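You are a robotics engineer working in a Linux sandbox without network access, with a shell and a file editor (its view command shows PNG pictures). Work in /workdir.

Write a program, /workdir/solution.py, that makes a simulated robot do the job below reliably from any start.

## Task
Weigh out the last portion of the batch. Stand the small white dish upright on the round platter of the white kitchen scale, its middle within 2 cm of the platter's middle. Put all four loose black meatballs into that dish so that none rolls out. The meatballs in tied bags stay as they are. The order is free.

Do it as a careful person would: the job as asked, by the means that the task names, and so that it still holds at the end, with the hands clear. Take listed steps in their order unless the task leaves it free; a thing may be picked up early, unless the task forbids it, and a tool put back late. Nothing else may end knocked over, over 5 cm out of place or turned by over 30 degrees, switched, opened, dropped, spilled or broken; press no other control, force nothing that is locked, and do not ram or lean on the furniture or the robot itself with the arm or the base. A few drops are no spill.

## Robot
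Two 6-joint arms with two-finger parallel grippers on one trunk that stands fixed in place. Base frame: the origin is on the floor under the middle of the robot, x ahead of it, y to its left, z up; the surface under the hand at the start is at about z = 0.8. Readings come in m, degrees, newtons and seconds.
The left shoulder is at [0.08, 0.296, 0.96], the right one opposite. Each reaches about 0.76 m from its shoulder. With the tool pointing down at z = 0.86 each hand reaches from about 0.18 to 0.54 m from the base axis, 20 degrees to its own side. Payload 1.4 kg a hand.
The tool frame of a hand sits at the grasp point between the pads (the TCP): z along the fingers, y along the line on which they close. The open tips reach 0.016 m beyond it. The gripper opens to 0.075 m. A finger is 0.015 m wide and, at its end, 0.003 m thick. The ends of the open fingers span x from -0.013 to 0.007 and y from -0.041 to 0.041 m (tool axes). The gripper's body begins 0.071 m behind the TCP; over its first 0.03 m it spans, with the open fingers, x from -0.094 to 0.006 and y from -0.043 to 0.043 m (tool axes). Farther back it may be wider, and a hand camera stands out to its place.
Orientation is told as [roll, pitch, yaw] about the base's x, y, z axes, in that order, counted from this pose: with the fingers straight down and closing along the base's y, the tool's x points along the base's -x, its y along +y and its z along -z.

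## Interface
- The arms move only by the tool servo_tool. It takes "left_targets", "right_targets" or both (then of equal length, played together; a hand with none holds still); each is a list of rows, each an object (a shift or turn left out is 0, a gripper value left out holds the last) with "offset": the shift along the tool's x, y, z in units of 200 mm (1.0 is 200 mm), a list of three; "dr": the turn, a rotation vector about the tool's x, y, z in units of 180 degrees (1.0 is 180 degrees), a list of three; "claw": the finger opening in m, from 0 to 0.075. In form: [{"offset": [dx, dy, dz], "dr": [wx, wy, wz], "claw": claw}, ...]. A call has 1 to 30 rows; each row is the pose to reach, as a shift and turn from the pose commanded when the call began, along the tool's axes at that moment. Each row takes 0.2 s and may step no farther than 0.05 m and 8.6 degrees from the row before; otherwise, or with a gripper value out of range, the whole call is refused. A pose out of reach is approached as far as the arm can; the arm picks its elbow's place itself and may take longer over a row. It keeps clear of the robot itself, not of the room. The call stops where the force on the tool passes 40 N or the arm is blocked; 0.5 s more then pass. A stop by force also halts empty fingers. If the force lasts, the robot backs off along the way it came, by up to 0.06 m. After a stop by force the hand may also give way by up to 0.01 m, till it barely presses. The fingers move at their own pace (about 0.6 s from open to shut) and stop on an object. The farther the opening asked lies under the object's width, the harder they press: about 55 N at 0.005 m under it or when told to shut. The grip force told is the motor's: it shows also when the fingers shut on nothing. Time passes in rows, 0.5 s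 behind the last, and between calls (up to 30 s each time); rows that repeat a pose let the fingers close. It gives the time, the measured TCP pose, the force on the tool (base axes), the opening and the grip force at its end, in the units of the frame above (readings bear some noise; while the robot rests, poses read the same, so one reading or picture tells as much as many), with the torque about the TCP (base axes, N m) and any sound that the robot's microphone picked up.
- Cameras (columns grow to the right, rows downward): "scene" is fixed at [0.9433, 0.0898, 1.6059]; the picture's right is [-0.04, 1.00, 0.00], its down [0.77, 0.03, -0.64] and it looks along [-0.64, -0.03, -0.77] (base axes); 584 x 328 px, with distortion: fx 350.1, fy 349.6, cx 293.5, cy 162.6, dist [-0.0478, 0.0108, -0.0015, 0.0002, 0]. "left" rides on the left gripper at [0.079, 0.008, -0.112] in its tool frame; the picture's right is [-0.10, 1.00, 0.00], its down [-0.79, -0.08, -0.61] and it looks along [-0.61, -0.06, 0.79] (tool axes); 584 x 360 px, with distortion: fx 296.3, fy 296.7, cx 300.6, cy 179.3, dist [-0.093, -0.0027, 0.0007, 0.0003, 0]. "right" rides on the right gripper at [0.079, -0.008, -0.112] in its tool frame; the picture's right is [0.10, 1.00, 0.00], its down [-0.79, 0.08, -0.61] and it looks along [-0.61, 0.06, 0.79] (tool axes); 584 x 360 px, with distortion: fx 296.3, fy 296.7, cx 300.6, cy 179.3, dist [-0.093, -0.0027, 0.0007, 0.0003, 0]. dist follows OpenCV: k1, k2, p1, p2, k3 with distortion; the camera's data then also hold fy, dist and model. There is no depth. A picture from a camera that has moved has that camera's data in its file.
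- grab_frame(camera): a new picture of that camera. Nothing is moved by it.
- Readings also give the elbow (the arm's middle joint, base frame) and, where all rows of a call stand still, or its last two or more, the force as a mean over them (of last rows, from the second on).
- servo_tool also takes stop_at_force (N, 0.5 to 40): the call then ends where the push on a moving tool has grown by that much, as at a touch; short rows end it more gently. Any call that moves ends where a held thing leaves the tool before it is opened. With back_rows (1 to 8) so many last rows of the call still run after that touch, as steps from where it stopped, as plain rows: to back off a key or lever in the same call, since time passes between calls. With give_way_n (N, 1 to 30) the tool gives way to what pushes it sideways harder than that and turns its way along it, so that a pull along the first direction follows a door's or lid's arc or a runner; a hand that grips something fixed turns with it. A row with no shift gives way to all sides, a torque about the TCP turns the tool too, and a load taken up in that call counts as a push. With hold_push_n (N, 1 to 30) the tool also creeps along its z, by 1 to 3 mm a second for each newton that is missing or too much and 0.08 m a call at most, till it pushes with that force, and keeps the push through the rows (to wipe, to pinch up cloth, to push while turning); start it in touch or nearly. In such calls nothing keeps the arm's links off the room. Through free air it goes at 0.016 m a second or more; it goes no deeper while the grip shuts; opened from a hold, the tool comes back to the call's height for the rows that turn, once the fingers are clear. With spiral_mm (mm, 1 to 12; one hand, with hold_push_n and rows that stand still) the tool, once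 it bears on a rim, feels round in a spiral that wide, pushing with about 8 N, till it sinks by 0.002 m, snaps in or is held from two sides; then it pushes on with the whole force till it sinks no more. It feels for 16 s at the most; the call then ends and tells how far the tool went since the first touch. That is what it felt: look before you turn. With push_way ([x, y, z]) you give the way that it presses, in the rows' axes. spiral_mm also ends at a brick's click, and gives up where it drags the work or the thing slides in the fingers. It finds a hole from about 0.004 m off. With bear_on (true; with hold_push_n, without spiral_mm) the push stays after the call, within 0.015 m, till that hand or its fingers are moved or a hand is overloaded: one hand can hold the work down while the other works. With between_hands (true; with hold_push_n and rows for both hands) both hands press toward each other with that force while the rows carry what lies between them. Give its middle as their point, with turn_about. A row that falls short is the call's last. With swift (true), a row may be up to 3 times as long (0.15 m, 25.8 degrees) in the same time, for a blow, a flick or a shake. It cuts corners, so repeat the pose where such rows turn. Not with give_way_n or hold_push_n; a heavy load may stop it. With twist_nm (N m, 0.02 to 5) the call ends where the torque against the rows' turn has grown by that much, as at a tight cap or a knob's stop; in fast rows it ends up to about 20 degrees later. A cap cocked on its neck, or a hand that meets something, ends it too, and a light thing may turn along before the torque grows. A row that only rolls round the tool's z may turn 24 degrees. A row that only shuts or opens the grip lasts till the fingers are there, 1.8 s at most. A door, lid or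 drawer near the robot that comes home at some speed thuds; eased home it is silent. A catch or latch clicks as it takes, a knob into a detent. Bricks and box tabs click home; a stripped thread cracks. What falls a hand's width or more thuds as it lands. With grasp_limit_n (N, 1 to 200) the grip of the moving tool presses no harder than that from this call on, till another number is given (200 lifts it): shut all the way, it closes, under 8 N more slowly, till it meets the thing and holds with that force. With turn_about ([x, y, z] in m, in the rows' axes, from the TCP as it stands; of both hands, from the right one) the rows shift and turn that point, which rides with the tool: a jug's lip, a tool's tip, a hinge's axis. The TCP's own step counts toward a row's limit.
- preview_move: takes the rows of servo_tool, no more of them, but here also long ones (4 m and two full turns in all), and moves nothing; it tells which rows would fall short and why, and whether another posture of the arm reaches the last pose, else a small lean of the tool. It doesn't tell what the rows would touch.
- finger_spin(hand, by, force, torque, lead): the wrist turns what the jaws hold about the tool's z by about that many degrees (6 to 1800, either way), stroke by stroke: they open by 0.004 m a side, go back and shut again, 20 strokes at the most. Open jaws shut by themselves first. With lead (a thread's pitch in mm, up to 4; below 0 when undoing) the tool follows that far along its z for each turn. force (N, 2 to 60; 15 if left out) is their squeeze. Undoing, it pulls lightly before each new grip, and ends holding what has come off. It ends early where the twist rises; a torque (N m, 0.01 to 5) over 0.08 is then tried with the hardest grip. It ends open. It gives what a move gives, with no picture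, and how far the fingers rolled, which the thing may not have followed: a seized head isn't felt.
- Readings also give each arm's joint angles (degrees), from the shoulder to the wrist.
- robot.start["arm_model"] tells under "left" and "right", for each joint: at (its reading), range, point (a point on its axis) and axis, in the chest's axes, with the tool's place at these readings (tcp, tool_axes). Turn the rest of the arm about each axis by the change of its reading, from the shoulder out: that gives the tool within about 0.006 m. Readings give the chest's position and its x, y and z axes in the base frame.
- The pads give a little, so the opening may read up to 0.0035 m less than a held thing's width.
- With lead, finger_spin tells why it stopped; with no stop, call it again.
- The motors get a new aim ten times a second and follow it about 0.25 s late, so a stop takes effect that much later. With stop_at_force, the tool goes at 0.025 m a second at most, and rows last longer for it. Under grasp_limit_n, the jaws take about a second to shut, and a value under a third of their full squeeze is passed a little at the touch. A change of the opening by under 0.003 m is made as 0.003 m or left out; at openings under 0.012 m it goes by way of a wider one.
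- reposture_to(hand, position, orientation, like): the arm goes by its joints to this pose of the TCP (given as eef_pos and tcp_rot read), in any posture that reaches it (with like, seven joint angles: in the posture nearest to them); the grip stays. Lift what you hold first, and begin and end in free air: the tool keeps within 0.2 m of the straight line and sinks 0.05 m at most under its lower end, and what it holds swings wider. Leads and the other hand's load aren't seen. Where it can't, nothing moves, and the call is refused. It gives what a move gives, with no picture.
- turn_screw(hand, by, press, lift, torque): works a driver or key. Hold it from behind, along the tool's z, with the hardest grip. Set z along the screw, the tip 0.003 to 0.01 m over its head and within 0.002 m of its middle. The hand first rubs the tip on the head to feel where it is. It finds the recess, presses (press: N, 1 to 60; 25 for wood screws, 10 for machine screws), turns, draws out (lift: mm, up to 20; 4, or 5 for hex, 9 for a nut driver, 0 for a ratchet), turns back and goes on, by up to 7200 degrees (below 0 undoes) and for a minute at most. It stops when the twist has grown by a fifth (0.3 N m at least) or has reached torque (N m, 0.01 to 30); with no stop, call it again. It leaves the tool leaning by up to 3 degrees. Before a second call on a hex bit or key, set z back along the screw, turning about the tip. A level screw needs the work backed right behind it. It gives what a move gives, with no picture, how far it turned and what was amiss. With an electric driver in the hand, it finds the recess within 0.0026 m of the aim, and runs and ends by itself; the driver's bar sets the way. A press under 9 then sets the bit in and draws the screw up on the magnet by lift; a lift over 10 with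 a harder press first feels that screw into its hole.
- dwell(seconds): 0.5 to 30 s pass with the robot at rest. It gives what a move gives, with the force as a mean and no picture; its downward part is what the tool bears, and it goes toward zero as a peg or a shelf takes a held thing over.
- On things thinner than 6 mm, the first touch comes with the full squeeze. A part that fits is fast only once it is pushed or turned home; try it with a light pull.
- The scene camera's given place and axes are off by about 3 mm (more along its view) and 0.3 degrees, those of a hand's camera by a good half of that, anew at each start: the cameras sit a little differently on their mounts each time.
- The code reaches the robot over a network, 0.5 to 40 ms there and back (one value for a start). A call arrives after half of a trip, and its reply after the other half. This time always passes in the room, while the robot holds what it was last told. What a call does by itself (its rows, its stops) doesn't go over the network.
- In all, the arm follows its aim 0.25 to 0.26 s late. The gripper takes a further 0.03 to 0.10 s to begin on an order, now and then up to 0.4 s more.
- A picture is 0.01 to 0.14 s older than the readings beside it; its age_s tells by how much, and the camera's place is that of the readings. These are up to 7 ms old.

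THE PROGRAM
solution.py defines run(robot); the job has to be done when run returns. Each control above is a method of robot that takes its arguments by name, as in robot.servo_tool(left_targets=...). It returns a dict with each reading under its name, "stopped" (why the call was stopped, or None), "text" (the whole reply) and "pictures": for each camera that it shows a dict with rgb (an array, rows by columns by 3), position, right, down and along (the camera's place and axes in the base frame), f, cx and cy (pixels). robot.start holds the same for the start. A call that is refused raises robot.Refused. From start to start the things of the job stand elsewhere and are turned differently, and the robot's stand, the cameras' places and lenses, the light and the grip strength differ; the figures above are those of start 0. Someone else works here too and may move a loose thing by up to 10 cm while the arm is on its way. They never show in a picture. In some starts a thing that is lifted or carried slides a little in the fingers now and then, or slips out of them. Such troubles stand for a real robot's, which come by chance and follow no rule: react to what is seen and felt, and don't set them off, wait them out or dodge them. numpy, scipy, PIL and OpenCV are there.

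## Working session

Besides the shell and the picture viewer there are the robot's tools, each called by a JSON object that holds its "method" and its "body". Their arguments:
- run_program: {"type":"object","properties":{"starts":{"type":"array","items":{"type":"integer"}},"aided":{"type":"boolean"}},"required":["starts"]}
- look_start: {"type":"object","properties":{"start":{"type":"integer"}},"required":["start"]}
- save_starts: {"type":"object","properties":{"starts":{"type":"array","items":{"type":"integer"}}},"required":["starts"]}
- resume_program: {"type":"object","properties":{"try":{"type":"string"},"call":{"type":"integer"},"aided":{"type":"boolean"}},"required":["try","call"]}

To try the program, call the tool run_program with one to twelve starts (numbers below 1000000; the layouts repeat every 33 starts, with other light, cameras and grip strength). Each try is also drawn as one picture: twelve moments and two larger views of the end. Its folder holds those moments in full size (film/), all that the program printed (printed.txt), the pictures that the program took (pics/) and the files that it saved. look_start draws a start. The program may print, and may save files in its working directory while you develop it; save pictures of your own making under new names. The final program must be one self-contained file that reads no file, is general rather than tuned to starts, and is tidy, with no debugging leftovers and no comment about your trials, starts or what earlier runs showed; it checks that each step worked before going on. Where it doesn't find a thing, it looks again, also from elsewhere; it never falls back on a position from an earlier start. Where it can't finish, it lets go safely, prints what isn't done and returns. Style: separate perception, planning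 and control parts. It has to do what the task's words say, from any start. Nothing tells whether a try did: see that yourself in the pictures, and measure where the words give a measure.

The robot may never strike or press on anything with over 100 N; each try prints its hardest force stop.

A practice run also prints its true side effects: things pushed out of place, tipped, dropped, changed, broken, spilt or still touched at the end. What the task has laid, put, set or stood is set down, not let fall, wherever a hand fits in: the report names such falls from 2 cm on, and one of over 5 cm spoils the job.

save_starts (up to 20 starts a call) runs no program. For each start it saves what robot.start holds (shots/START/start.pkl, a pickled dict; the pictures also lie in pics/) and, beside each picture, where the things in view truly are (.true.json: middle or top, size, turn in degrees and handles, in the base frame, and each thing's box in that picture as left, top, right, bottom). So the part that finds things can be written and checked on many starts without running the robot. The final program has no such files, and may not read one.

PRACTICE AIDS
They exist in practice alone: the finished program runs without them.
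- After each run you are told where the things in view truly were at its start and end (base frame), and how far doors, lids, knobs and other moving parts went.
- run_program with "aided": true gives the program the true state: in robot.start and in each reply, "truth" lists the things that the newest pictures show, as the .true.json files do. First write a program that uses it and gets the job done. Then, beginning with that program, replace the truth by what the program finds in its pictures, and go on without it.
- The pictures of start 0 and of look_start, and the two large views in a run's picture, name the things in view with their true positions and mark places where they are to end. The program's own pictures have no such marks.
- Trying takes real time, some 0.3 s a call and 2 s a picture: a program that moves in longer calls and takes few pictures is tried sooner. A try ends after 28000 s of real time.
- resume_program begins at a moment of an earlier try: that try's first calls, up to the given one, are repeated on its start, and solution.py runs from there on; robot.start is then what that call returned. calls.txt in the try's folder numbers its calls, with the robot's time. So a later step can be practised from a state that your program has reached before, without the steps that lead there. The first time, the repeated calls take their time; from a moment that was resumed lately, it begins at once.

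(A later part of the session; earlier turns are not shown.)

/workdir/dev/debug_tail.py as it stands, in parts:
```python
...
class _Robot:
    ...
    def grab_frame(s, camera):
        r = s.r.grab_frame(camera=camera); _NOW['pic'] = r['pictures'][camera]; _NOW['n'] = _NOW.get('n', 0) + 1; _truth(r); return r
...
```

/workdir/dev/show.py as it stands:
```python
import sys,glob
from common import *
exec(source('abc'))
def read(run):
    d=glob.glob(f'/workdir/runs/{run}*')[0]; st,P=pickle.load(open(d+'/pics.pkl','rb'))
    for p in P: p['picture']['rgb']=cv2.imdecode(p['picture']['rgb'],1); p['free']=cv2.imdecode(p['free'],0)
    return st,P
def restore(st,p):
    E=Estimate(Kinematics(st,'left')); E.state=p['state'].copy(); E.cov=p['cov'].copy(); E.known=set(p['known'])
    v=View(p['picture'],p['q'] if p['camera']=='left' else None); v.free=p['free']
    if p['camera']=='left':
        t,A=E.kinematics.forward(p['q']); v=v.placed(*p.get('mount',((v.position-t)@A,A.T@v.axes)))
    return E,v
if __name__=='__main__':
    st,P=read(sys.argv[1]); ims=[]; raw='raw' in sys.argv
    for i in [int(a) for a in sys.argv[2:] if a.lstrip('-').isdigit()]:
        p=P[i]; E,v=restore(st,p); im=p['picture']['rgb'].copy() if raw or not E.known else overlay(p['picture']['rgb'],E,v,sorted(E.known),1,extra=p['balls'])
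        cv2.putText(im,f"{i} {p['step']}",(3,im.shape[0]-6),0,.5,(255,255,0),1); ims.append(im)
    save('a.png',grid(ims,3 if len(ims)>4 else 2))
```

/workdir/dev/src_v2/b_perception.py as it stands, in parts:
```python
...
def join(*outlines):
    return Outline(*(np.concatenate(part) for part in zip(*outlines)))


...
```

{"method": "resume_program", "body": {"try": "010_start7", "call": 107, "aided": true}}

```text
start 7: the program ran to its end; ended at 176 s after 0 calls; force stops 0; side effects: meatball is still touched; picture: runs/014_start7/film.png
truly, at the start (base frame, m): dip dish middle [0.35, 0.117, 0.815], turned -142.0 degrees; scale platter middle [0.465, -0.08, 0.834], turned -90.0 degrees; black meatball middle [0.546, 0.17, 0.814], turned -14.0 degrees; black meatball middle [0.575, 0.115, 0.814], turned -173.0 degrees; black meatball middle [0.539, 0.229, 0.814], turned 145.0 degrees; black meatball middle [0.588, 0.226, 0.815], turned -56.0 degrees; power key middle [0.349, -0.092, 0.828], slid to -0.0 (shut 0.0, open 0.001); tare key middle [0.349, -0.114, 0.828], slid to -0.0 (shut 0.0, open 0.001); light key middle [0.349, -0.136, 0.828], slid to -0.0 (shut 0.0, open 0.001); kitchen scale middle [0.43, -0.08, 0.816], turned -90.0 degrees; steel tray middle [0.659, 0.18, 0.825], turned -93.0 degrees
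truly, at the end (base frame, m): dip dish middle [0.465, -0.083, 0.853], turned -94.0 degrees; scale platter middle [0.465, -0.08, 0.834], turned -90.0 degrees; black meatball middle [0.472, -0.067, 0.859], turned -110.0 degrees; black meatball middle [0.457, -0.095, 0.859], turned 157.0 degrees; black meatball middle [0.432, -0.054, 0.925], turned 97.0 degrees; black meatball middle [0.483, -0.094, 0.86], turned -72.0 degrees; kitchen scale middle [0.43, -0.08, 0.816], turned -90.0 degrees; power key middle [0.349, -0.092, 0.828], slid to -0.0 (shut 0.0, open 0.001); tare key middle [0.349, -0.114, 0.828], slid to -0.0 (shut 0.0, open 0.001); light key middle [0.349, -0.136, 0.828], slid to -0.0 (shut 0.0, open 0.001); open plastic bag middle [0.703, -0.13, 0.833]; tied meatball bag middle [0.662, -0.267, 0.839], turned -90.0 degrees; steel tray middle [0.659, 0.18, 0.824], turned -93.0 degrees; zip bag of flour middle [0.543, -0.53, 0.828], turned -76.0 degrees; zip bag of flour middle [0.551, -0.536, 0.82], turned -83.0 degrees; zip bag of flour middle [0.559, -0.542, 0.812], turned -93.0 degrees
truly, parts that move: power key slides from 0 (shut) to 1 (open) mm: -0 at the start, -0 to -0 on the way, -0 at the end; tare key slides from 0 (shut) to 1 (open) mm: -0 at the start, -0 to -0 on the way, -0 at the end; light key slides from 0 (shut) to 1 (open) mm: -0 at the start, -0 to -0 on the way, -0 at the end
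```

```bash
cd /workdir && cat > solution.py <<'E'
def run(robot):
    robot.dwell(seconds=30); r = robot.dwell(seconds=20)
    r = robot.grab_frame(camera='scene')
    print([(t['name'], t['centre']) for t in r['truth'] if 'ball' in t['name'] or 'dish' in t['name']])
E
```

```text
(no output)
```

{"method": "resume_program", "body": {"try": "010_start7", "call": 95, "aided": true}}

```text
start 7: the program ran to its end; ended at 203 s after 3 calls; force stops 0; side effects: none; picture: runs/015_start7/film.png
truly, at the start (base frame, m): dip dish middle [0.35, 0.117, 0.815], turned -142.0 degrees; scale platter middle [0.465, -0.08, 0.834], turned -90.0 degrees; black meatball middle [0.546, 0.17, 0.814], turned -14.0 degrees; black meatball middle [0.575, 0.115, 0.814], turned -173.0 degrees; black meatball middle [0.539, 0.229, 0.814], turned 145.0 degrees; black meatball middle [0.588, 0.226, 0.815], turned -56.0 degrees; power key middle [0.349, -0.092, 0.828], slid to -0.0 (shut 0.0, open 0.001); tare key middle [0.349, -0.114, 0.828], slid to -0.0 (shut 0.0, open 0.001); light key middle [0.349, -0.136, 0.828], slid to -0.0 (shut 0.0, open 0.001); kitchen scale middle [0.43, -0.08, 0.816], turned -90.0 degrees; steel tray middle [0.659, 0.18, 0.825], turned -93.0 degrees
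truly, at the end (base frame, m): dip dish middle [0.465, -0.083, 0.853], turned -94.0 degrees; scale platter middle [0.465, -0.08, 0.834], turned -90.0 degrees; black meatball middle [0.472, -0.067, 0.859], turned -110.0 degrees; black meatball middle [0.457, -0.095, 0.859], turned 157.0 degrees; black meatball middle [0.538, 0.229, 0.814], turned 145.0 degrees; black meatball middle [0.483, -0.094, 0.86], turned -72.0 degrees; power key middle [0.349, -0.092, 0.828], slid to -0.0 (shut 0.0, open 0.001); light key middle [0.349, -0.136, 0.828], slid to -0.0 (shut 0.0, open 0.001); kitchen scale middle [0.43, -0.08, 0.816], turned -90.0 degrees; tare key middle [0.349, -0.114, 0.828], slid to -0.0 (shut 0.0, open 0.001); zip bag of flour middle [0.543, -0.53, 0.828], turned -76.0 degrees; zip bag of flour middle [0.551, -0.536, 0.82], turned -83.0 degrees; steel tray middle [0.659, 0.18, 0.824], turned -93.0 degrees; zip bag of flour middle [0.559, -0.542, 0.812], turned -93.0 degrees; pack of plastic bags middle [0.669, -0.413, 0.811], turned -92.0 degrees; tied meatball bag middle [0.662, -0.267, 0.839], turned -90.0 degrees
truly, parts that move: power key slides from 0 (shut) to 1 (open) mm: -0 at the start, -0 to -0 on the way, -0 at the end; tare key slides from 0 (shut) to 1 (open) mm: -0 at the start, -0 to -0 on the way, -0 at the end; light key slides from 0 (shut) to 1 (open) mm: -0 at the start, -0 to -0 on the way, -0 at the end
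[('dip dish', [0.465, -0.083, 0.853]), ('black meatball', [0.472, -0.067, 0.859]), ('black meatball', [0.457, -0.095, 0.859]), ('black meatball', [0.538, 0.229, 0.814]), ('black meatball', [0.483, -0.094, 0.86]), ('tied meatball bag', [0.662, -0.267, 0.839])]
```

```bash
cd /workdir && cat > solution.py <<'E'
def run(robot):
    pass
E
tail -1 runs/008_start2/calls.txt
```

```text
112 187.0 s grab_frame
```

{"method": "resume_program", "body": {"try": "008_start2", "call": 111, "aided": true}}

```text
start 2: the program ran to its end; ended at 187 s after 0 calls; force stops 0; side effects: none; picture: runs/016_start2/film.png
truly, at the start (base frame, m): dip dish middle [0.374, 0.181, 0.815], turned 131.0 degrees; scale platter middle [0.465, -0.08, 0.834], turned -90.0 degrees; black meatball middle [0.546, 0.17, 0.814], turned -14.0 degrees; black meatball middle [0.575, 0.115, 0.814], turned -173.0 degrees; black meatball middle [0.539, 0.229, 0.814], turned 145.0 degrees; black meatball middle [0.588, 0.226, 0.815], turned -56.0 degrees; light key middle [0.349, -0.136, 0.828], slid to -0.0 (shut 0.0, open 0.001); tare key middle [0.349, -0.114, 0.828], slid to -0.0 (shut 0.0, open 0.001); power key middle [0.349, -0.092, 0.828], slid to -0.0 (shut 0.0, open 0.001); kitchen scale middle [0.43, -0.08, 0.816], turned -90.0 degrees; tied meatball bag middle [0.662, -0.267, 0.839], turned -90.0 degrees; zip bag of flour middle [0.543, -0.53, 0.828], turned -76.0 degrees; zip bag of flour middle [0.551, -0.536, 0.82], turned -83.0 degrees; zip bag of flour middle [0.559, -0.542, 0.812], turned -93.0 degrees; pack of plastic bags middle [0.669, -0.413, 0.811], turned -92.0 degrees; zip bag of flour middle [0.567, -0.546, 0.804], turned -86.0 degrees
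truly, at the end (base frame, m): dip dish middle [0.468, -0.08, 0.853], turned 135.0 degrees; scale platter middle [0.466, -0.08, 0.834], turned -90.0 degrees; black meatball middle [0.451, -0.087, 0.859], turned -29.0 degrees; black meatball middle [0.485, -0.067, 0.859], turned 169.0 degrees; black meatball middle [0.456, -0.063, 0.859], turned 162.0 degrees; black meatball middle [0.487, -0.092, 0.859], turned -83.0 degrees; power key middle [0.349, -0.092, 0.828], slid to -0.0 (shut 0.0, open 0.001); kitchen scale middle [0.43, -0.08, 0.816], turned -90.0 degrees; light key middle [0.349, -0.136, 0.828], slid to -0.0 (shut 0.0, open 0.001); tare key middle [0.349, -0.114, 0.828], slid to -0.0 (shut 0.0, open 0.001); zip bag of flour middle [0.543, -0.53, 0.828], turned -76.0 degrees; zip bag of flour middle [0.551, -0.536, 0.82], turned -83.0 degrees; steel tray middle [0.659, 0.18, 0.824], turned -93.0 degrees; zip bag of flour middle [0.559, -0.542, 0.812], turned -93.0 degrees; zip bag of flour middle [0.567, -0.546, 0.804], turned -86.0 degrees; pack of plastic bags middle [0.669, -0.413, 0.811], turned -92.0 degrees
truly, parts that move: light key slides from 0 (shut) to 1 (open) mm: -0 at the start, -0 to -0 on the way, -0 at the end; tare key slides from 0 (shut) to 1 (open) mm: -0 at the start, -0 to -0 on the way, -0 at the end; power key slides from 0 (shut) to 1 (open) mm: -0 at the start, -0 to -0 on the way, -0 at the end
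```

{"method": "resume_program", "body": {"try": "010_start25", "call": 110, "aided": true}}

```text
start 25: the program ran to its end; ended at 187 s after 0 calls; force stops 0; side effects: none; picture: runs/017_start25/film.png
truly, at the start (base frame, m): dip dish middle [0.471, 0.198, 0.815], turned -85.0 degrees; scale platter middle [0.565, -0.08, 0.834], turned -90.0 degrees; black meatball middle [0.646, 0.17, 0.814], turned -14.0 degrees; black meatball middle [0.675, 0.115, 0.814], turned -173.0 degrees; black meatball middle [0.639, 0.229, 0.814], turned 145.0 degrees; black meatball middle [0.688, 0.226, 0.815], turned -56.0 degrees; light key middle [0.449, -0.136, 0.828], slid to -0.0 (shut 0.0, open 0.001); tare key middle [0.449, -0.114, 0.828], slid to -0.0 (shut 0.0, open 0.001); power key middle [0.449, -0.092, 0.828], slid to -0.0 (shut 0.0, open 0.001); kitchen scale middle [0.53, -0.08, 0.816], turned -90.0 degrees; zip bag of flour middle [0.643, -0.53, 0.828], turned -76.0 degrees; zip bag of flour middle [0.651, -0.536, 0.82], turned -83.0 degrees; zip bag of flour middle [0.659, -0.542, 0.812], turned -93.0 degrees; zip bag of flour middle [0.667, -0.546, 0.804], turned -86.0 degrees; tied meatball bag middle [0.762, -0.267, 0.839], turned -90.0 degrees; pack of plastic bags middle [0.769, -0.413, 0.811], turned -92.0 degrees
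truly, at the end (base frame, m): dip dish middle [0.562, -0.08, 0.853], turned 152.0 degrees; scale platter middle [0.565, -0.08, 0.834], turned -90.0 degrees; black meatball middle [0.546, -0.069, 0.859], turned -48.0 degrees; black meatball middle [0.572, -0.09, 0.859], turned -165.0 degrees; black meatball middle [0.578, -0.067, 0.859], turned -171.0 degrees; black meatball middle [0.687, 0.226, 0.814], turned -56.0 degrees; power key middle [0.449, -0.092, 0.828], slid to -0.0 (shut 0.0, open 0.001); tare key middle [0.449, -0.114, 0.828], slid to -0.0 (shut 0.0, open 0.001); kitchen scale middle [0.53, -0.08, 0.816], turned -90.0 degrees; light key middle [0.449, -0.136, 0.828], slid to -0.0 (shut 0.0, open 0.001); zip bag of flour middle [0.643, -0.53, 0.828], turned -76.0 degrees; steel tray middle [0.759, 0.18, 0.824], turned -93.0 degrees; zip bag of flour middle [0.651, -0.536, 0.82], turned -83.0 degrees
truly, parts that move: light key slides from 0 (shut) to 1 (open) mm: -0 at the start, -0 to -0 on the way, -0 at the end; tare key slides from 0 (shut) to 1 (open) mm: -0 at the start, -0 to -0 on the way, -0 at the end; power key slides from 0 (shut) to 1 (open) mm: -0 at the start, -0 to -0 on the way, -0 at the end
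```

```bash
cd /workdir/runs; for r in 010_start{7,25,0,3,8,12}; do echo $r; grep -E "spot|plan serve|claw 0.000|LANDED" $r/dbg.txt | awk '/claw 0.000/{c=$5" "$7} /spot/{$1="";s=$0} /plan serve/{p=$0; sub(/.*tilt/,"tilt",p); f=1} /LANDED/&&f{$1="";print c,s,p,$0; f=0}' | cut -c1-200; done
```

```text
010_start7
0.0221 5.6  spot [18.4 -7.6 30. ] held [-3.5 -0. 6.3] tilt 30 lean 0 open 30 room 5.2 q [44. 54. 52. 43. 97. 15.]  LANDED [-0.8 0.9 -4. ] ang 0.7 F [5.1, -5.2, -0.2]
0.0236 6.3  spot [ -7.7 -18.5 27. ] held [-1.5 -0. 9. ] tilt 32 lean 12 open 32 room 5.3 q [ 41.  57.  46.  58.  63. -75.]  LANDED [2.1 0.9 1.7] ang 0.9 F [3.8, -3.2, 0.9]
0.0229 3.1  spot [ 7.6 18.5 36. ] held [-3.5 0. 7.2] tilt 24 lean 24 open 31 room 5.4 q [ 49.  54.  52.  53. 103. -55.]  LANDED [-0.1 -0.1 4.1] ang 0.4 F [-1.9, 1.5, -1.9]
0.0206 6.7  spot [-15.9 12.2 35.9] held [-4.1 -0. 4.4] tilt 36 lean 0 open 29 room 4.7 q [43. 38. 83. 23. 89.  1.]  LANDED [ 3.4 -3.2 4.4] ang 0.7 F [1.0, -1.5, 2.8]
010_start25
0.0222 6.4  spot [ 15.8 -12.1 27. ] held [-0.6 -0. 9.2] tilt 48 lean 0 open 30 room 5.7 q [38. 58. 54. 20. 91.  2.]  LANDED [ 0.1 -0.6 0.5] ang 1.1 F [-3.9, 4.3, 0.3]
0.0202 7.4  spot [-15.9 12.2 33. ] held [-2.4 0. 6.1] tilt 36 lean 0 open 28 room 5.0 q [37. 59. 46. 39. 91.  2.]  LANDED [-0.7 0.8 1.6] ang 1.0 F [-6.6, 5.3, 0.1]
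0.0224 2.9  spot [12.2 15.9 36. ] held [1.2 0. 9.5] tilt 42 lean -24 open 30 room 4.5 q [ 40.  63.  38.  47. 121.  79.]  LANDED [-0.2 -1. 0.5] ang 0.8 F [-1.2, 0.5, 0.8]
0.0209 7.1  spot [-12.1 -15.8 35.5] held [-1.7 -0. 9. ] tilt 47 lean 24 open 29 room 5.4 q [ 33.  64.  39.  45.  55. -76.]  LANDED [-0.9 0.4 1.2] ang 1.2 F [0.6, 0.3, 1.1]
010_start0
0.0196 7.7  spot [ 15.9 -12.1 27. ] held [-1.3 -0. 9.5] tilt 36 lean 0 open 27 room 6.6 q [40. 64. 37. 43. 90.  2.]  LANDED [-1.3 0.7 1.7] ang 1.2 F [-2.0, 2.0, 1.3]
0.0193 5.6  spot [12.2 16. 29.9] held [-2.7 -0. 8.9] tilt 33 lean -24 open 27 room 5.3 q [ 42.  57.  48.  51. 115.  94.]  LANDED [-0.4 -0.5 1.2] ang 1.0 F [-0.6, -0.7, 0.1]
0.0236 5.7  spot [-12.1 -15.7 27.1] held [ 4.2 -0. 12.5] tilt 25 lean -24 open 32 room 7.5 q [37. 60. 42. 53. 89. 76.]  LANDED [-1.3 -0.3 -6.1] ang 1.2 F [-1.4, 1.5, -0.3]
0.0193 7.3  spot [-12.1 16. 32.9] held [ 1.5 -0. 9. ] tilt 48 lean 0 open 27 room 5.2 q [40. 39. 86.  7. 90.  2.]  LANDED [ 0.4 -1.1 -0.4] ang 1.6 F [-4.1, 4.5, 0.0]
010_start3
0.0203 4.3  spot [18.5 -7.6 27. ] held [-2.8 0. 9.8] tilt 36 lean 0 open 28 room 7.2 q [41. 64. 37. 46. 98. 13.]  LANDED [-0.3 -1. 0.5] ang 0.5 F [-5.8, 4.6, 0.6]
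0.0218 4.1  spot [ -2.6 -19.8 27.1] held [ 3.1 -0. 13.3] tilt 25 lean -24 open 30 room 5.7 q [38. 61. 40. 55. 93. 89.]  LANDED [-0.6 0.8 -2. ] ang 0.7 F [-7.5, 5.1, -0.9]
0.0242 6.5  spot [ 2.6 19.9 29.9] held [-0.8 -0. 10.6] tilt 32 lean 12 open 32 room 4.4 q [ 37.  57.  47.  48.  74. -48.]  LANDED [-0.9 -0.3 1.8] ang 0.4 F [1.4, -1.1, 0.7]
0.0216 3.3  spot [-19.9 2.7 32.9] held [-2.3 -0. 7.3] tilt 27 lean -12 open 30 room 4.5 q [39. 60. 40. 54. 90. 31.]  LANDED [ 1.2 -2. 8.4] ang 0.8 F [-6.8, 5.6, -2.5]
010_start8
0.0201 5.3  spot [18.5 -7.6 27. ] held [-2.2 0. 7.1] tilt 48 lean 0 open 28 room 5.1 q [ 39.  59.  51.  20. 102.  11.]  LANDED [-0.1 -0.1 1.9] ang 0.6 F [-6.6, 5.9, -0.7]
0.0201 5.6  spot [ -2.6 -19.7 30.1] held [-0.2 0. 9.1] tilt 42 lean 24 open 28 room 5.6 q [ 36.  59.  48.  32.  68. -62.]  LANDED [0.7 0.2 1.2] ang 0.7 F [-6.5, 5.6, -0.5]
0.0232 5.7  spot [-7.7 18.5 29.9] held [ 1.7 -0. 10.6] tilt 42 lean 0 open 31 room 6.1 q [ 32.  60.  44.  38.  66. -29.]  LANDED [-2.3 2.4 -5.3] ang 1.3 F [6.8, -4.1, -0.4]
0.0192 7.2  spot [-18.6 -7.6 35. ] held [-1.3 -0. 10.2] tilt 38 lean -12 open 27 room 5.0 q [40. 59. 44. 38. 98. 33.]  LANDED [2.2 1. 1. ] ang 0.5 F [-2.5, 1.9, 0.2]
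010_start12
0.0196 2.6  spot [ 15.9 -12.1 27. ] held [-3.3 0. 6.4] tilt 36 lean 0 open 28 room 4.6 q [41. 59. 44. 37. 89.  0.]  LANDED [0.3 0.5 2.7] ang 0.7 F [9.7, -7.8, 0.6]
0.0236 5.1  spot [12.2 15.9 27. ] held [ 2.6 -0. 15.7] tilt 27 lean 24 open 32 room 6.9 q [ 44.  57.  46.  46.  92. -60.]  LANDED [-0.2 0.8 2. ] ang 0.8 F [-0.8, 1.1, 1.1]
0.0196 5.4  spot [ -7.7 -18.4 30. ] held [-2.6 0. 6.2] tilt 27 lean 24 open 28 room 4.9 q [ 44.  57.  48.  46.  79. -87.]  LANDED [ 0.3 -0.8 3.2] ang 1.3 F [-3.0, 3.7, -1.2]
0.0197 6.6  spot [-15.9 12.2 32.9] held [-4.5 -0. 5.9] tilt 30 lean 0 open 28 room 3.8 q [41. 52. 54. 39. 89. -0.]  LANDED [-0.2 -1.1 -1.8] ang 1.1 F [-8.4, 7.0, -1.6]
```

```bash
cd /workdir/runs; grep -E "==|SETBACK" 008_start0/dbg.txt | sed -n '6,14p'
```

```text
  60.0 == serve_ball call 38
  65.4 SETBACK the dish is not where it was
  65.4 == back_off call 40
  68.5 == survey call 42
  96.8 == take_ball call 64
 115.1 == serve_ball call 75
 128.0 == survey call 81
 156.9 == take_ball call 103
 181.1 == serve_ball call 113
```

{"method": "resume_program", "body": {"try": "008_start0", "call": 48, "aided": true}}

```text
start 0: the program ran to its end; ended at 76 s after 0 calls; force stops 0; side effects: none; picture: runs/018_start0/film.png
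truly, at the start (base frame, m): dip dish middle [0.359, 0.149, 0.815], turned -91.0 degrees; scale platter middle [0.515, -0.08, 0.834], turned -90.0 degrees; black meatball middle [0.596, 0.17, 0.814], turned -14.0 degrees; black meatball middle [0.625, 0.115, 0.814], turned -173.0 degrees; black meatball middle [0.589, 0.229, 0.814], turned 145.0 degrees; black meatball middle [0.638, 0.226, 0.815], turned -56.0 degrees; light key middle [0.399, -0.136, 0.828], slid to -0.0 (shut 0.0, open 0.001); tare key middle [0.399, -0.114, 0.828], slid to -0.0 (shut 0.0, open 0.001); power key middle [0.399, -0.092, 0.828], slid to -0.0 (shut 0.0, open 0.001); kitchen scale middle [0.48, -0.08, 0.816], turned -90.0 degrees; zip bag of flour middle [0.593, -0.53, 0.828], turned -76.0 degrees; zip bag of flour middle [0.601, -0.536, 0.82], turned -83.0 degrees; tied meatball bag middle [0.712, -0.267, 0.839], turned -90.0 degrees; zip bag of flour middle [0.609, -0.542, 0.812], turned -93.0 degrees; zip bag of flour middle [0.617, -0.546, 0.804], turned -86.0 degrees; pack of plastic bags middle [0.719, -0.413, 0.811], turned -92.0 degrees
truly, at the end (base frame, m): dip dish middle [0.515, -0.083, 0.853], turned -32.0 degrees; scale platter middle [0.516, -0.081, 0.834], turned -90.0 degrees; black meatball middle [0.596, 0.17, 0.814], turned -14.0 degrees; black meatball middle [0.625, 0.115, 0.814], turned -173.0 degrees; black meatball middle [0.589, 0.229, 0.814], turned 145.0 degrees; black meatball middle [0.485, -0.029, 0.85], turned 9.0 degrees; kitchen scale middle [0.48, -0.08, 0.816], turned -90.0 degrees; power key middle [0.399, -0.092, 0.828], slid to -0.0 (shut 0.0, open 0.001); tare key middle [0.399, -0.114, 0.828], slid to -0.0 (shut 0.0, open 0.001);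 light key middle [0.399, -0.136, 0.828], slid to -0.0 (shut 0.0, open 0.001); open plastic bag middle [0.753, -0.13, 0.833]; tied meatball bag middle [0.712, -0.267, 0.839], turned -90.0 degrees; steel tray middle [0.709, 0.18, 0.825], turned -93.0 degrees; tied meatball bag middle [0.784, -0.266, 0.835], turned -93.0 degrees; zip bag of flour middle [0.593, -0.53, 0.828], turned -76.0 degrees; zip bag of flour middle [0.601, -0.536, 0.82], turned -83.0 degrees
truly, parts that move: light key slides from 0 (shut) to 1 (open) mm: -0 at the start, -0 to -0 on the way, -0 at the end; tare key slides from 0 (shut) to 1 (open) mm: -0 at the start, -0 to -0 on the way, -0 at the end; power key slides from 0 (shut) to 1 (open) mm: -0 at the start, -0 to -0 on the way, -0 at the end
```

```bash
cd /workdir && cat > dev/mini.py <<'E'
import numpy as np
from scipy.spatial.transform import Rotation as Ro
def tool(r): return Ro.from_euler('xyz', r['left_tcp_rot'], degrees=True).as_matrix() @ np.diag([-1., 1, -1])
def shift(robot, r, d, step=0.008):
    d = np.array(d, float); n = int(np.linalg.norm(d) / step) + 1; v = d @ tool(r) / 0.2
    return robot.servo_tool(left_targets=[{'offset': (v * min(i + 1, n) / n).tolist()} for i in range(n + 1)])
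def claw(robot, c): return robot.servo_tool(left_targets=[{'claw': c}] * 2)
E
cat dev/mini.py > solution.py; cat >> solution.py <<'E'
def run(robot):
    r = robot.dwell(seconds=0.5)
    r = shift(robot, r, (-0.03, 0.115, 0)); r = shift(robot, r, (0, 0, -0.104)); r = claw(robot, 0.04); r = shift(robot, r, (0, 0, 0.1))
E
```

```text
(no output)
```

{"method": "resume_program", "body": {"try": "010_start7", "call": 107, "aided": true}}

```text
start 7: the program ran to its end; ended at 189 s after 5 calls; force stops 0; side effects: none; picture: runs/019_start7/film.png
truly, at the start (base frame, m): dip dish middle [0.35, 0.117, 0.815], turned -142.0 degrees; scale platter middle [0.465, -0.08, 0.834], turned -90.0 degrees; black meatball middle [0.546, 0.17, 0.814], turned -14.0 degrees; black meatball middle [0.575, 0.115, 0.814], turned -173.0 degrees; black meatball middle [0.539, 0.229, 0.814], turned 145.0 degrees; black meatball middle [0.588, 0.226, 0.815], turned -56.0 degrees; power key middle [0.349, -0.092, 0.828], slid to -0.0 (shut 0.0, open 0.001); tare key middle [0.349, -0.114, 0.828], slid to -0.0 (shut 0.0, open 0.001); light key middle [0.349, -0.136, 0.828], slid to -0.0 (shut 0.0, open 0.001); kitchen scale middle [0.43, -0.08, 0.816], turned -90.0 degrees; steel tray middle [0.659, 0.18, 0.825], turned -93.0 degrees
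truly, at the end (base frame, m): dip dish middle [0.465, -0.083, 0.853], turned -94.0 degrees; scale platter middle [0.465, -0.08, 0.834], turned -90.0 degrees; black meatball middle [0.472, -0.067, 0.859], turned -110.0 degrees; black meatball middle [0.457, -0.095, 0.859], turned 157.0 degrees; black meatball middle [0.39, 0.058, 0.812], turned 61.0 degrees; black meatball middle [0.483, -0.094, 0.86], turned -72.0 degrees; kitchen scale middle [0.43, -0.08, 0.816], turned -90.0 degrees; power key middle [0.349, -0.092, 0.828], slid to -0.0 (shut 0.0, open 0.001); tare key middle [0.349, -0.114, 0.828], slid to -0.0 (shut 0.0, open 0.001); light key middle [0.349, -0.136, 0.828], slid to -0.0 (shut 0.0, open 0.001); steel tray middle [0.659, 0.18, 0.824], turned -93.0 degrees; zip bag of flour middle [0.543, -0.53, 0.828], turned -76.0 degrees; zip bag of flour middle [0.551, -0.536, 0.82], turned -83.0 degrees; zip bag of flour middle [0.559, -0.542, 0.812], turned -93.0 degrees; open plastic bag middle [0.703, -0.13, 0.833]; tied meatball bag middle [0.662, -0.267, 0.839], turned -90.0 degrees
truly, parts that move: power key slides from 0 (shut) to 1 (open) mm: -0 at the start, -0 to -0 on the way, -0 at the end; tare key slides from 0 (shut) to 1 (open) mm: -0 at the start, -0 to -0 on the way, -0 at the end; light key slides from 0 (shut) to 1 (open) mm: -0 at the start, -0 to -0 on the way, -0 at the end
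```

```bash
cd /workdir && cat dev/mini.py > solution.py; cat >> solution.py <<'E'
def run(robot):
    r = robot.dwell(seconds=0.5)
    r = shift(robot, r, (0.017, -0.016, -0.03)); r = shift(robot, r, (0, 0, -0.021)); r = claw(robot, 0.029); r = shift(robot, r, (-0.01, 0.01, 0.06))
E
```

```text
(no output)
```

{"method": "resume_program", "body": {"try": "010_start7", "call": 107, "aided": true}}

```text
start 7: the program ran to its end; ended at 184 s after 5 calls; force stops 0; side effects: none; picture: runs/020_start7/film.png
truly, at the start (base frame, m): dip dish middle [0.35, 0.117, 0.815], turned -142.0 degrees; scale platter middle [0.465, -0.08, 0.834], turned -90.0 degrees; black meatball middle [0.546, 0.17, 0.814], turned -14.0 degrees; black meatball middle [0.575, 0.115, 0.814], turned -173.0 degrees; black meatball middle [0.539, 0.229, 0.814], turned 145.0 degrees; black meatball middle [0.588, 0.226, 0.815], turned -56.0 degrees; power key middle [0.349, -0.092, 0.828], slid to -0.0 (shut 0.0, open 0.001); tare key middle [0.349, -0.114, 0.828], slid to -0.0 (shut 0.0, open 0.001); light key middle [0.349, -0.136, 0.828], slid to -0.0 (shut 0.0, open 0.001); kitchen scale middle [0.43, -0.08, 0.816], turned -90.0 degrees; steel tray middle [0.659, 0.18, 0.825], turned -93.0 degrees
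truly, at the end (base frame, m): dip dish middle [0.465, -0.083, 0.853], turned -94.0 degrees; scale platter middle [0.465, -0.08, 0.834], turned -90.0 degrees; black meatball middle [0.474, -0.066, 0.859], turned -108.0 degrees; black meatball middle [0.457, -0.096, 0.859], turned 161.0 degrees; black meatball middle [0.448, -0.073, 0.858], turned 72.0 degrees; black meatball middle [0.483, -0.094, 0.859], turned -72.0 degrees; kitchen scale middle [0.43, -0.08, 0.816], turned -90.0 degrees; power key middle [0.349, -0.092, 0.828], slid to -0.0 (shut 0.0, open 0.001); tare key middle [0.349, -0.114, 0.828], slid to -0.0 (shut 0.0, open 0.001); light key middle [0.349, -0.136, 0.828], slid to -0.0 (shut 0.0, open 0.001); open plastic bag middle [0.703, -0.13, 0.833]; tied meatball bag middle [0.662, -0.267, 0.839], turned -90.0 degrees; steel tray middle [0.659, 0.18, 0.824], turned -93.0 degrees; zip bag of flour middle [0.543, -0.53, 0.828], turned -76.0 degrees; zip bag of flour middle [0.551, -0.536, 0.82], turned -83.0 degrees; zip bag of flour middle [0.559, -0.542, 0.812], turned -93.0 degrees
truly, parts that move: power key slides from 0 (shut) to 1 (open) mm: -0 at the start, -0 to -0 on the way, -0 at the end; tare key slides from 0 (shut) to 1 (open) mm: -0 at the start, -0 to -0 on the way, -0 at the end; light key slides from 0 (shut) to 1 (open) mm: -0 at the start, -0 to -0 on the way, -0 at the end
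```

```bash
cd /workdir/dev; cat > t_disp.py <<'E'
from show import *
np.set_printoptions(precision=0,suppress=True,linewidth=200)
for run in sys.argv[1:]:
    st,P=read(run); prev=None; out=[]
    for p in P:
        if p['camera']!='scene' or p['step']!='survey' or 'dip dish' not in p['truth']: continue
        T=p['truth']; D=T['dip dish'][0]; B=[b for b in T['black meatball'] if np.linalg.norm(np.subtract(b['centre'],D['centre']))<.04]
        if prev and prev[1] and len(B)>len(prev[1]):
            s='dish %.0f/%+.0fdeg:'%(np.linalg.norm(np.subtract(D['centre'],prev[0]['centre']))*1e3,D['yaw']-prev[0]['yaw'])
            for a in prev[1]:
                for b in B:
                    if a['size']==b['size']: s+=' %.0f(y%+.0f t%+.0f)'%(np.linalg.norm(np.subtract(a['centre'],b['centre']))*1e3,b['yaw']-a['yaw'],b['tilt']-a['tilt'])
            out.append(s)
        prev=D,B
    print(run,' | '.join(out)); print('     final',[(tuple(int(x*1e3) for x in b['size']),b['tilt'],round(np.linalg.norm(np.subtract(b['centre'],D['centre'])[:2])*1e3,1)) for b in B])
E
python3 t_disp.py 008_start1 008_start2 008_start5 010_start0 010_start3 010_start8 010_start12 010_start7 010_start25 | sed 's/np.float64//g'
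```

```text
008_start1 dish 0/-1deg: 1(y+0 t+0) | dish 6/-1deg: 4(y-1 t+0) 12(y-17 t+0) | dish 0/+0deg: 1(y-5 t-2) 5(y+6 t+0) 5(y+7 t+0)
     final [((29, 26, 26), 34, (17.5)), ((29, 23, 26), 0, (19.7)), ((28, 24, 26), 76, (21.9)), ((27, 25, 26), 0, (21.0))]
008_start2 dish 0/+0deg: 0(y+0 t+0) | dish 0/+0deg: 4(y-2 t+0) 0(y-1 t-1) | dish 2/-1deg: 6(y+0 t+0) 5(y+1 t-2) 1(y-6 t+3)
     final [((29, 26, 26), 0, (18.4)), ((29, 23, 26), 1, (21.4)), ((28, 24, 26), 40, (20.8)), ((27, 25, 26), 3, (22.5))]
008_start5 dish 0/+0deg: 0(y+0 t+0) | dish 0/+0deg: 1(y+1 t+1) 0(y+0 t+0) | dish 0/+0deg: 0(y-1 t+1) 0(y+0 t+0) 7(y+7 t+0)
     final [((29, 26, 26), 4, (19.8)), ((29, 23, 26), 2, (21.5)), ((28, 24, 26), 54, (14.3)), ((27, 25, 26), 0, (19.7))]
010_start0 dish 1/-1deg: 0(y+0 t+2) | dish 0/+1deg: 1(y+2 t+0) 1(y-1 t-2) | dish 0/+0deg: 0(y+0 t+0) 1(y+3 t+0) 0(y+0 t+0)
     final [((29, 26, 26), 39, (15.6)), ((29, 23, 26), 42, (19.8)), ((28, 24, 26), 55, (20.6)), ((27, 25, 26), 2, (21.9))]
010_start3 dish 1/+1deg: 1(y+2 t+0) | dish 0/+0deg: 0(y+0 t+0) 0(y+0 t+0) | dish 0/+0deg: 0(y+1 t+0) 0(y+0 t+0) 0(y+0 t+0)
     final [((29, 26, 26), 42, (19.0)), ((29, 23, 26), 0, (19.4)), ((28, 24, 26), 43, (17.1)), ((27, 25, 26), 0, (22.1))]
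010_start8 dish 0/+0deg: 8(y-12 t+0) | dish 0/+0deg: 0(y+0 t+0) 0(y+0 t+0) | dish 0/+0deg: 2(y+0 t+0) 1(y+0 t+0) 1(y+3 t+1)
     final [((29, 26, 26), 0, (16.3)), ((29, 23, 26), 0, (17.0)), ((28, 24, 26), 22, (22.1)), ((27, 25, 26), 48, (22.1))]
010_start12 dish 0/+0deg: 0(y+0 t-1) | dish 2/+2deg: 1(y+2 t-1) 2(y-1 t-3) | dish 0/+0deg: 1(y+2 t-3) 0(y+0 t+0) 0(y+0 t+0)
     final [((29, 26, 26), 9, (19.3)), ((29, 23, 26), 27, (21.4)), ((28, 24, 26), 0, (14.4)), ((27, 25, 26), 1, (21.6))]
010_start7 dish 0/+0deg: 0(y+0 t+0) | dish 0/+0deg: 0(y+0 t+0) 5(y+13 t+1) | dish 4/-5deg: 6(y-5 t+0) 3(y-2 t+0) 3(y-6 t-1)
     final [((28, 24, 26), 50, (21.1)), ((29, 23, 26), 45, (16.6)), ((27, 25, 26), 0, (22.0)), ((29, 26, 26), 40, (17.5))]
010_start25 dish 0/+0deg: 0(y+0 t+0) | dish 0/+0deg: 0(y+0 t+0) 2(y-3 t-4) | dish 0/+0deg: 1(y+0 t+0) 8(y+9 t+4) 0(y+0 t+0)
     final [((28, 24, 26), 0, (20.6)), ((29, 23, 26), 45, (20.6)), ((27, 25, 26), 34, (22.5)), ((29, 26, 26), 0, (18.6))]
```

```bash
cd /workdir && sed -n '108,114p' runs/010_start7/calls.txt; cat dev/mini.py > solution.py; cat >> solution.py <<'E'
def run(robot):
    r = robot.dwell(seconds=0.5); print(r['left_opening'])
    r = shift(robot, r, (-0.015, 0.02, 0.05))
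    r = shift(robot, r, (-0.03, 0.115, 0)); r = shift(robot, r, (0, 0, -0.104)); r = claw(robot, 0.04); r = shift(robot, r, (0, 0, 0.1))
E
```

```text
108 176.4 s grab_frame
109 178.6 s servo_tool
110 178.6 s grab_frame
111 180.2 s servo_tool
112 181.7 s servo_tool
113 182.6 s servo_tool
114 184.9 s servo_tool
```

{"method": "resume_program", "body": {"try": "010_start7", "call": 112, "aided": true}}

```text
start 7: the program ran to its end; ended at 197 s after 6 calls; force stops 0; side effects: none; picture: runs/021_start7/film.png
truly, at the start (base frame, m): dip dish middle [0.35, 0.117, 0.815], turned -142.0 degrees; scale platter middle [0.465, -0.08, 0.834], turned -90.0 degrees; black meatball middle [0.546, 0.17, 0.814], turned -14.0 degrees; black meatball middle [0.575, 0.115, 0.814], turned -173.0 degrees; black meatball middle [0.539, 0.229, 0.814], turned 145.0 degrees; black meatball middle [0.588, 0.226, 0.815], turned -56.0 degrees; power key middle [0.349, -0.092, 0.828], slid to -0.0 (shut 0.0, open 0.001); tare key middle [0.349, -0.114, 0.828], slid to -0.0 (shut 0.0, open 0.001); light key middle [0.349, -0.136, 0.828], slid to -0.0 (shut 0.0, open 0.001); kitchen scale middle [0.43, -0.08, 0.816], turned -90.0 degrees; steel tray middle [0.659, 0.18, 0.825], turned -93.0 degrees
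truly, at the end (base frame, m): dip dish middle [0.465, -0.083, 0.853], turned -95.0 degrees; scale platter middle [0.465, -0.08, 0.834], turned -90.0 degrees; black meatball middle [0.472, -0.067, 0.859], turned -111.0 degrees; black meatball middle [0.456, -0.095, 0.859], turned 156.0 degrees; black meatball middle [0.393, 0.06, 0.812], turned 57.0 degrees; black meatball middle [0.482, -0.095, 0.859], turned -75.0 degrees; kitchen scale middle [0.43, -0.08, 0.816], turned -90.0 degrees; power key middle [0.349, -0.092, 0.828], slid to -0.0 (shut 0.0, open 0.001); tare key middle [0.349, -0.114, 0.828], slid to -0.0 (shut 0.0, open 0.001); light key middle [0.349, -0.136, 0.828], slid to -0.0 (shut 0.0, open 0.001); steel tray middle [0.659, 0.18, 0.824], turned -93.0 degrees; zip bag of flour middle [0.543, -0.53, 0.828], turned -76.0 degrees; zip bag of flour middle [0.551, -0.536, 0.82], turned -83.0 degrees; zip bag of flour middle [0.559, -0.542, 0.812], turned -93.0 degrees; open plastic bag middle [0.703, -0.13, 0.833]; tied meatball bag middle [0.662, -0.267, 0.839], turned -90.0 degrees
truly, parts that move: power key slides from 0 (shut) to 1 (open) mm: -0 at the start, -0 to -0 on the way, -0 at the end; tare key slides from 0 (shut) to 1 (open) mm: -0 at the start, -0 to -0 on the way, -0 at the end; light key slides from 0 (shut) to 1 (open) mm: -0 at the start, -0 to -0 on the way, -0 at the end
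0.0207
```

```bash
cd /workdir/dev; cat > t_final.py <<'E'
from show import *
for run in sys.argv[1:]:
    st,P=read(run); T=[p for p in P if p['camera']=='scene'][-1]['truth']; D=T['dip dish'][0]
    print(run,D['foot_top_z'],D['tilt'],[(b['foot_top_z'],b['tilt'],b['yaw']) for b in sorted(T['black meatball'],key=lambda b:b['size'])])
E
python3 t_final.py 008_start1 008_start2 008_start5 010_start0 010_start3 010_start8 010_start12 010_start7 010_start25; cat ../runs/013_start7/pics/*.json | head -c 1500; ls ../runs/013_start7/pics ../runs/013_start7/film
```

```text
008_start1 [0.838, 0.868] 0 [([0.846, 0.872], 0, -93.0), ([0.838, 0.879], 76, 126.0), ([0.846, 0.872], 0, -116.0), ([0.84, 0.878], 34, -1.0)]
008_start2 [0.838, 0.868] 0 [([0.845, 0.873], 3, -83.0), ([0.838, 0.88], 40, 162.0), ([0.846, 0.872], 1, 169.0), ([0.846, 0.872], 0, -29.0)]
008_start5 [0.838, 0.868] 0 [([0.846, 0.872], 0, -48.0), ([0.835, 0.88], 54, 39.0), ([0.846, 0.872], 2, -120.0), ([0.845, 0.873], 4, -15.0)]
010_start0 [0.838, 0.868] 0 [([0.846, 0.873], 2, -70.0), ([0.835, 0.88], 55, 81.0), ([0.839, 0.878], 42, -74.0), ([0.839, 0.879], 39, 46.0)]
010_start3 [0.838, 0.868] 0 [([0.846, 0.872], 0, -64.0), ([0.837, 0.881], 43, 160.0), ([0.846, 0.872], 0, 174.0), ([0.837, 0.882], 42, 44.0)]
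010_start8 [0.838, 0.868] 0 [([0.838, 0.88], 48, -65.0), ([0.841, 0.879], 22, 139.0), ([0.846, 0.872], 0, 167.0), ([0.846, 0.872], 0, -95.0)]
010_start12 [0.838, 0.868] 0 [([0.846, 0.873], 1, -74.0), ([0.846, 0.872], 0, 108.0), ([0.841, 0.878], 27, 165.0), ([0.844, 0.875], 9, -128.0)]
010_start7 [0.838, 0.868] 0 [([0.846, 0.872], 0, -78.0), ([0.836, 0.881], 50, 100.0), ([0.837, 0.881], 45, 155.0), ([0.838, 0.88], 40, -115.0)]
010_start25 [0.838, 0.868] 0 [([0.84, 0.88], 34, -157.0), ([0.846, 0.872], 0, -171.0), ([0.837, 0.881], 45, -156.0), ([0.846, 0.872], 0, -48.0)]
../runs/013_start7/film:
00_152s.png
01_152s.png
02_160s.png
03_160s.png
04_160s.png
05_169s.png
06_169s.png
07_179s.png
08_179s.png
09_179s.png
10_185s.png
11_185s.pngcat: '../runs/013_start7/pics/*.json': No such file or directory
ls: cannot access '../runs/013_start7/pics': No such file or directory
```

```bash
cd /workdir && cat dev/mini.py > solution.py; cat >> solution.py <<'E'
def run(robot):
    r = claw(robot, 0.01)
    for d in ((-0.015, 0.02, 0), (0, 0, -0.04), (0.016, -0.015, 0), (-0.016, 0.015, 0), (0, 0, 0.07)): r = shift(robot, r, d, 0.005)
E
```

```text
(no output)
```

{"method": "resume_program", "body": {"try": "010_start7", "call": 114, "aided": true}}

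```text
start 7: the program ran to its end; ended at 199 s after 6 calls; force stops 0; side effects: meatball was pushed out of place; picture: runs/022_start7/film.png
truly, at the start (base frame, m): dip dish middle [0.35, 0.117, 0.815], turned -142.0 degrees; scale platter middle [0.465, -0.08, 0.834], turned -90.0 degrees; black meatball middle [0.546, 0.17, 0.814], turned -14.0 degrees; black meatball middle [0.575, 0.115, 0.814], turned -173.0 degrees; black meatball middle [0.539, 0.229, 0.814], turned 145.0 degrees; black meatball middle [0.588, 0.226, 0.815], turned -56.0 degrees; power key middle [0.349, -0.092, 0.828], slid to -0.0 (shut 0.0, open 0.001); tare key middle [0.349, -0.114, 0.828], slid to -0.0 (shut 0.0, open 0.001); light key middle [0.349, -0.136, 0.828], slid to -0.0 (shut 0.0, open 0.001); kitchen scale middle [0.43, -0.08, 0.816], turned -90.0 degrees; steel tray middle [0.659, 0.18, 0.825], turned -93.0 degrees
truly, at the end (base frame, m): dip dish middle [0.469, -0.081, 0.853], turned -99.0 degrees; scale platter middle [0.465, -0.08, 0.834], turned -90.0 degrees; black meatball middle [0.451, -0.073, 0.858], turned 90.0 degrees; black meatball middle [0.46, -0.096, 0.859], turned 155.0 degrees; black meatball middle [0.486, -0.095, 0.859], turned -78.0 degrees; black meatball middle [0.476, -0.065, 0.859], turned -116.0 degrees; kitchen scale middle [0.43, -0.08, 0.816], turned -90.0 degrees; power key middle [0.349, -0.092, 0.828], slid to -0.0 (shut 0.0, open 0.001); tare key middle [0.349, -0.114, 0.828], slid to -0.0 (shut 0.0, open 0.001); light key middle [0.349, -0.136, 0.828], slid to -0.0 (shut 0.0, open 0.001); open plastic bag middle [0.703, -0.13, 0.833]; steel tray middle [0.659, 0.18, 0.824], turned -93.0 degrees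; zip bag of flour middle [0.543, -0.53, 0.828], turned -76.0 degrees; zip bag of flour middle [0.551, -0.536, 0.82], turned -83.0 degrees; tied meatball bag middle [0.662, -0.267, 0.839], turned -90.0 degrees; zip bag of flour middle [0.559, -0.542, 0.812], turned -93.0 degrees
truly, parts that move: power key slides from 0 (shut) to 1 (open) mm: -0 at the start, -0 to -0 on the way, -0 at the end; tare key slides from 0 (shut) to 1 (open) mm: -0 at the start, -0 to -0 on the way, -0 at the end; light key slides from 0 (shut) to 1 (open) mm: -0 at the start, -0 to -0 on the way, -0 at the end
```

```bash
cd /workdir && sed -n '/== serve_ball call 38/,/== survey call 47/p' runs/010_start7/dbg.txt | grep -v LOOK | cut -c1-130; cat dev/mini.py > solution.py; cat >> solution.py <<'E'
import re
def goto(robot, r, p):
    for k in range(2): r = shift(robot, r, np.array(p) / 1000 - r['left_eef_pos'], 0.005)
    return r
def run(robot):
    r = claw(robot, 0.0); L = np.array(LANDED)
    for d in ((-28, 12, 25), (-28, 12, 1), (-11, 5, 1), (-25, 11, 1), (-25, 11, 60)):
        r = goto(robot, r, L + d); print(np.array(r['left_eef_pos']) * 1000 - L)
E
grep -B1 "68.7   LANDED" runs/010_start7/dbg.txt | head -1 | sed -E 's/.*move left \[ *([-0-9.]+) +([-0-9.]+) +([-0-9.]+) *\].*/LANDED=(\1,\2,\3)/' >> solution.py; tail -1 solution.py
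```

```text
  55.9 == serve_ball call 38
  55.9   spot [18.4 -7.6 30. ] held [-3.5 -0.   6.3]
  55.9   plan serve_ball at [464.7 -83.6 838. ] off [13.  -4.7 33.8] tilt 30 lean 0 open 30 room 5.2 q [44. 54. 52. 43. 97. 15.]
  62.7   move left [458.4 -80.6 925.3] miss [-1.9  0.5 -4.3] F [2.1, -1.8, -1.0] open 0.0221 sag [-0.1 -0.3 -0.1 -0.3  0.  -0.1]
  64.9   move left [470.  -88.3 899.5] miss [-0.4  0.6  2.1] F [-5.5, 4.8, -0.4] open 0.0221 sag [-0.1 -0.2  0.1 -0.7  0.1  0.1]
  66.6   move left [477.5 -91.7 879.5] miss [-0.  -1.3  1.3] F [-4.6, 5.4, -0.9] open 0.0221 sag [-0.2  0.  -0.2 -0.3  0.  -0.2]
  67.7   move left [478.9 -91.4 879. ] miss [ 0.8 -0.6  2.9] F [3.8, -3.9, 0.4] open 0.0221 sag [-0.2  0.1  0.3 -0.6 -0.  -0. ]
  68.7   move left [477.4 -89.9 872.1] miss [-0.7  0.8 -4. ] F [5.1, -5.2, -0.2] open 0.0221 sag [-0.2 -0.3  0.3 -0.6 -0.  -0. ]
  68.7   LANDED [-0.8  0.9 -4. ] ang 0.7 F [5.1, -5.2, -0.2]
  69.6   claw 0.030 -> 0.0301 grip 0.0
  71.8   move left [467.3 -84.8 917.6] miss [ 1.5 -0.8 -1.2] F [-4.6, 5.7, -3.3] open 0.0301 sag [-0.1 -0.3 -0.   0.1 -0.1 -0. ]
  71.8 == survey call 47
LANDED=(477.4,-89.9,872.1)
```

{"method": "resume_program", "body": {"try": "010_start7", "call": 47, "aided": true}}

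```text
start 7: the program ran to its end; ended at 90 s after 11 calls; force stops 0; side effects: none; picture: runs/023_start7/film.png
truly, at the start (base frame, m): dip dish middle [0.35, 0.117, 0.815], turned -142.0 degrees; scale platter middle [0.465, -0.08, 0.834], turned -90.0 degrees; black meatball middle [0.546, 0.17, 0.814], turned -14.0 degrees; black meatball middle [0.575, 0.115, 0.814], turned -173.0 degrees; black meatball middle [0.539, 0.229, 0.814], turned 145.0 degrees; black meatball middle [0.588, 0.226, 0.815], turned -56.0 degrees; power key middle [0.349, -0.092, 0.828], slid to -0.0 (shut 0.0, open 0.001); tare key middle [0.349, -0.114, 0.828], slid to -0.0 (shut 0.0, open 0.001); light key middle [0.349, -0.136, 0.828], slid to -0.0 (shut 0.0, open 0.001); kitchen scale middle [0.43, -0.08, 0.816], turned -90.0 degrees; steel tray middle [0.659, 0.18, 0.825], turned -93.0 degrees
truly, at the end (base frame, m): dip dish middle [0.467, -0.082, 0.853], turned -93.0 degrees; scale platter middle [0.465, -0.08, 0.834], turned -90.0 degrees; black meatball middle [0.546, 0.17, 0.814], turned -14.0 degrees; black meatball middle [0.574, 0.115, 0.814], turned -173.0 degrees; black meatball middle [0.539, 0.229, 0.814], turned 145.0 degrees; black meatball middle [0.488, -0.089, 0.859], turned -85.0 degrees; kitchen scale middle [0.43, -0.08, 0.816], turned -90.0 degrees; power key middle [0.349, -0.092, 0.828], slid to -0.0 (shut 0.0, open 0.001); tare key middle [0.349, -0.114, 0.828], slid to -0.0 (shut 0.0, open 0.001); light key middle [0.349, -0.136, 0.828], slid to -0.0 (shut 0.0, open 0.001); open plastic bag middle [0.703, -0.13, 0.833]; tied meatball bag middle [0.662, -0.267, 0.839], turned -90.0 degrees; zip bag of flour middle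 [0.543, -0.53, 0.828], turned -76.0 degrees; steel tray middle [0.659, 0.18, 0.824], turned -93.0 degrees; tied meatball bag middle [0.734, -0.266, 0.835], turned -93.0 degrees; zip bag of flour middle [0.551, -0.536, 0.82], turned -83.0 degrees
truly, parts that move: power key slides from 0 (shut) to 1 (open) mm: -0 at the start, -0 to -0 on the way, -0 at the end; tare key slides from 0 (shut) to 1 (open) mm: -0 at the start, -0 to -0 on the way, -0 at the end; light key slides from 0 (shut) to 1 (open) mm: -0 at the start, -0 to -0 on the way, -0 at the end
[-28.3  12.4  24.8]
[-28.5  12.    0.2]
[-12.2   5.    2.6]
[-26.1  14.5  -4.4]
[-25.2  10.5  68.4]
```

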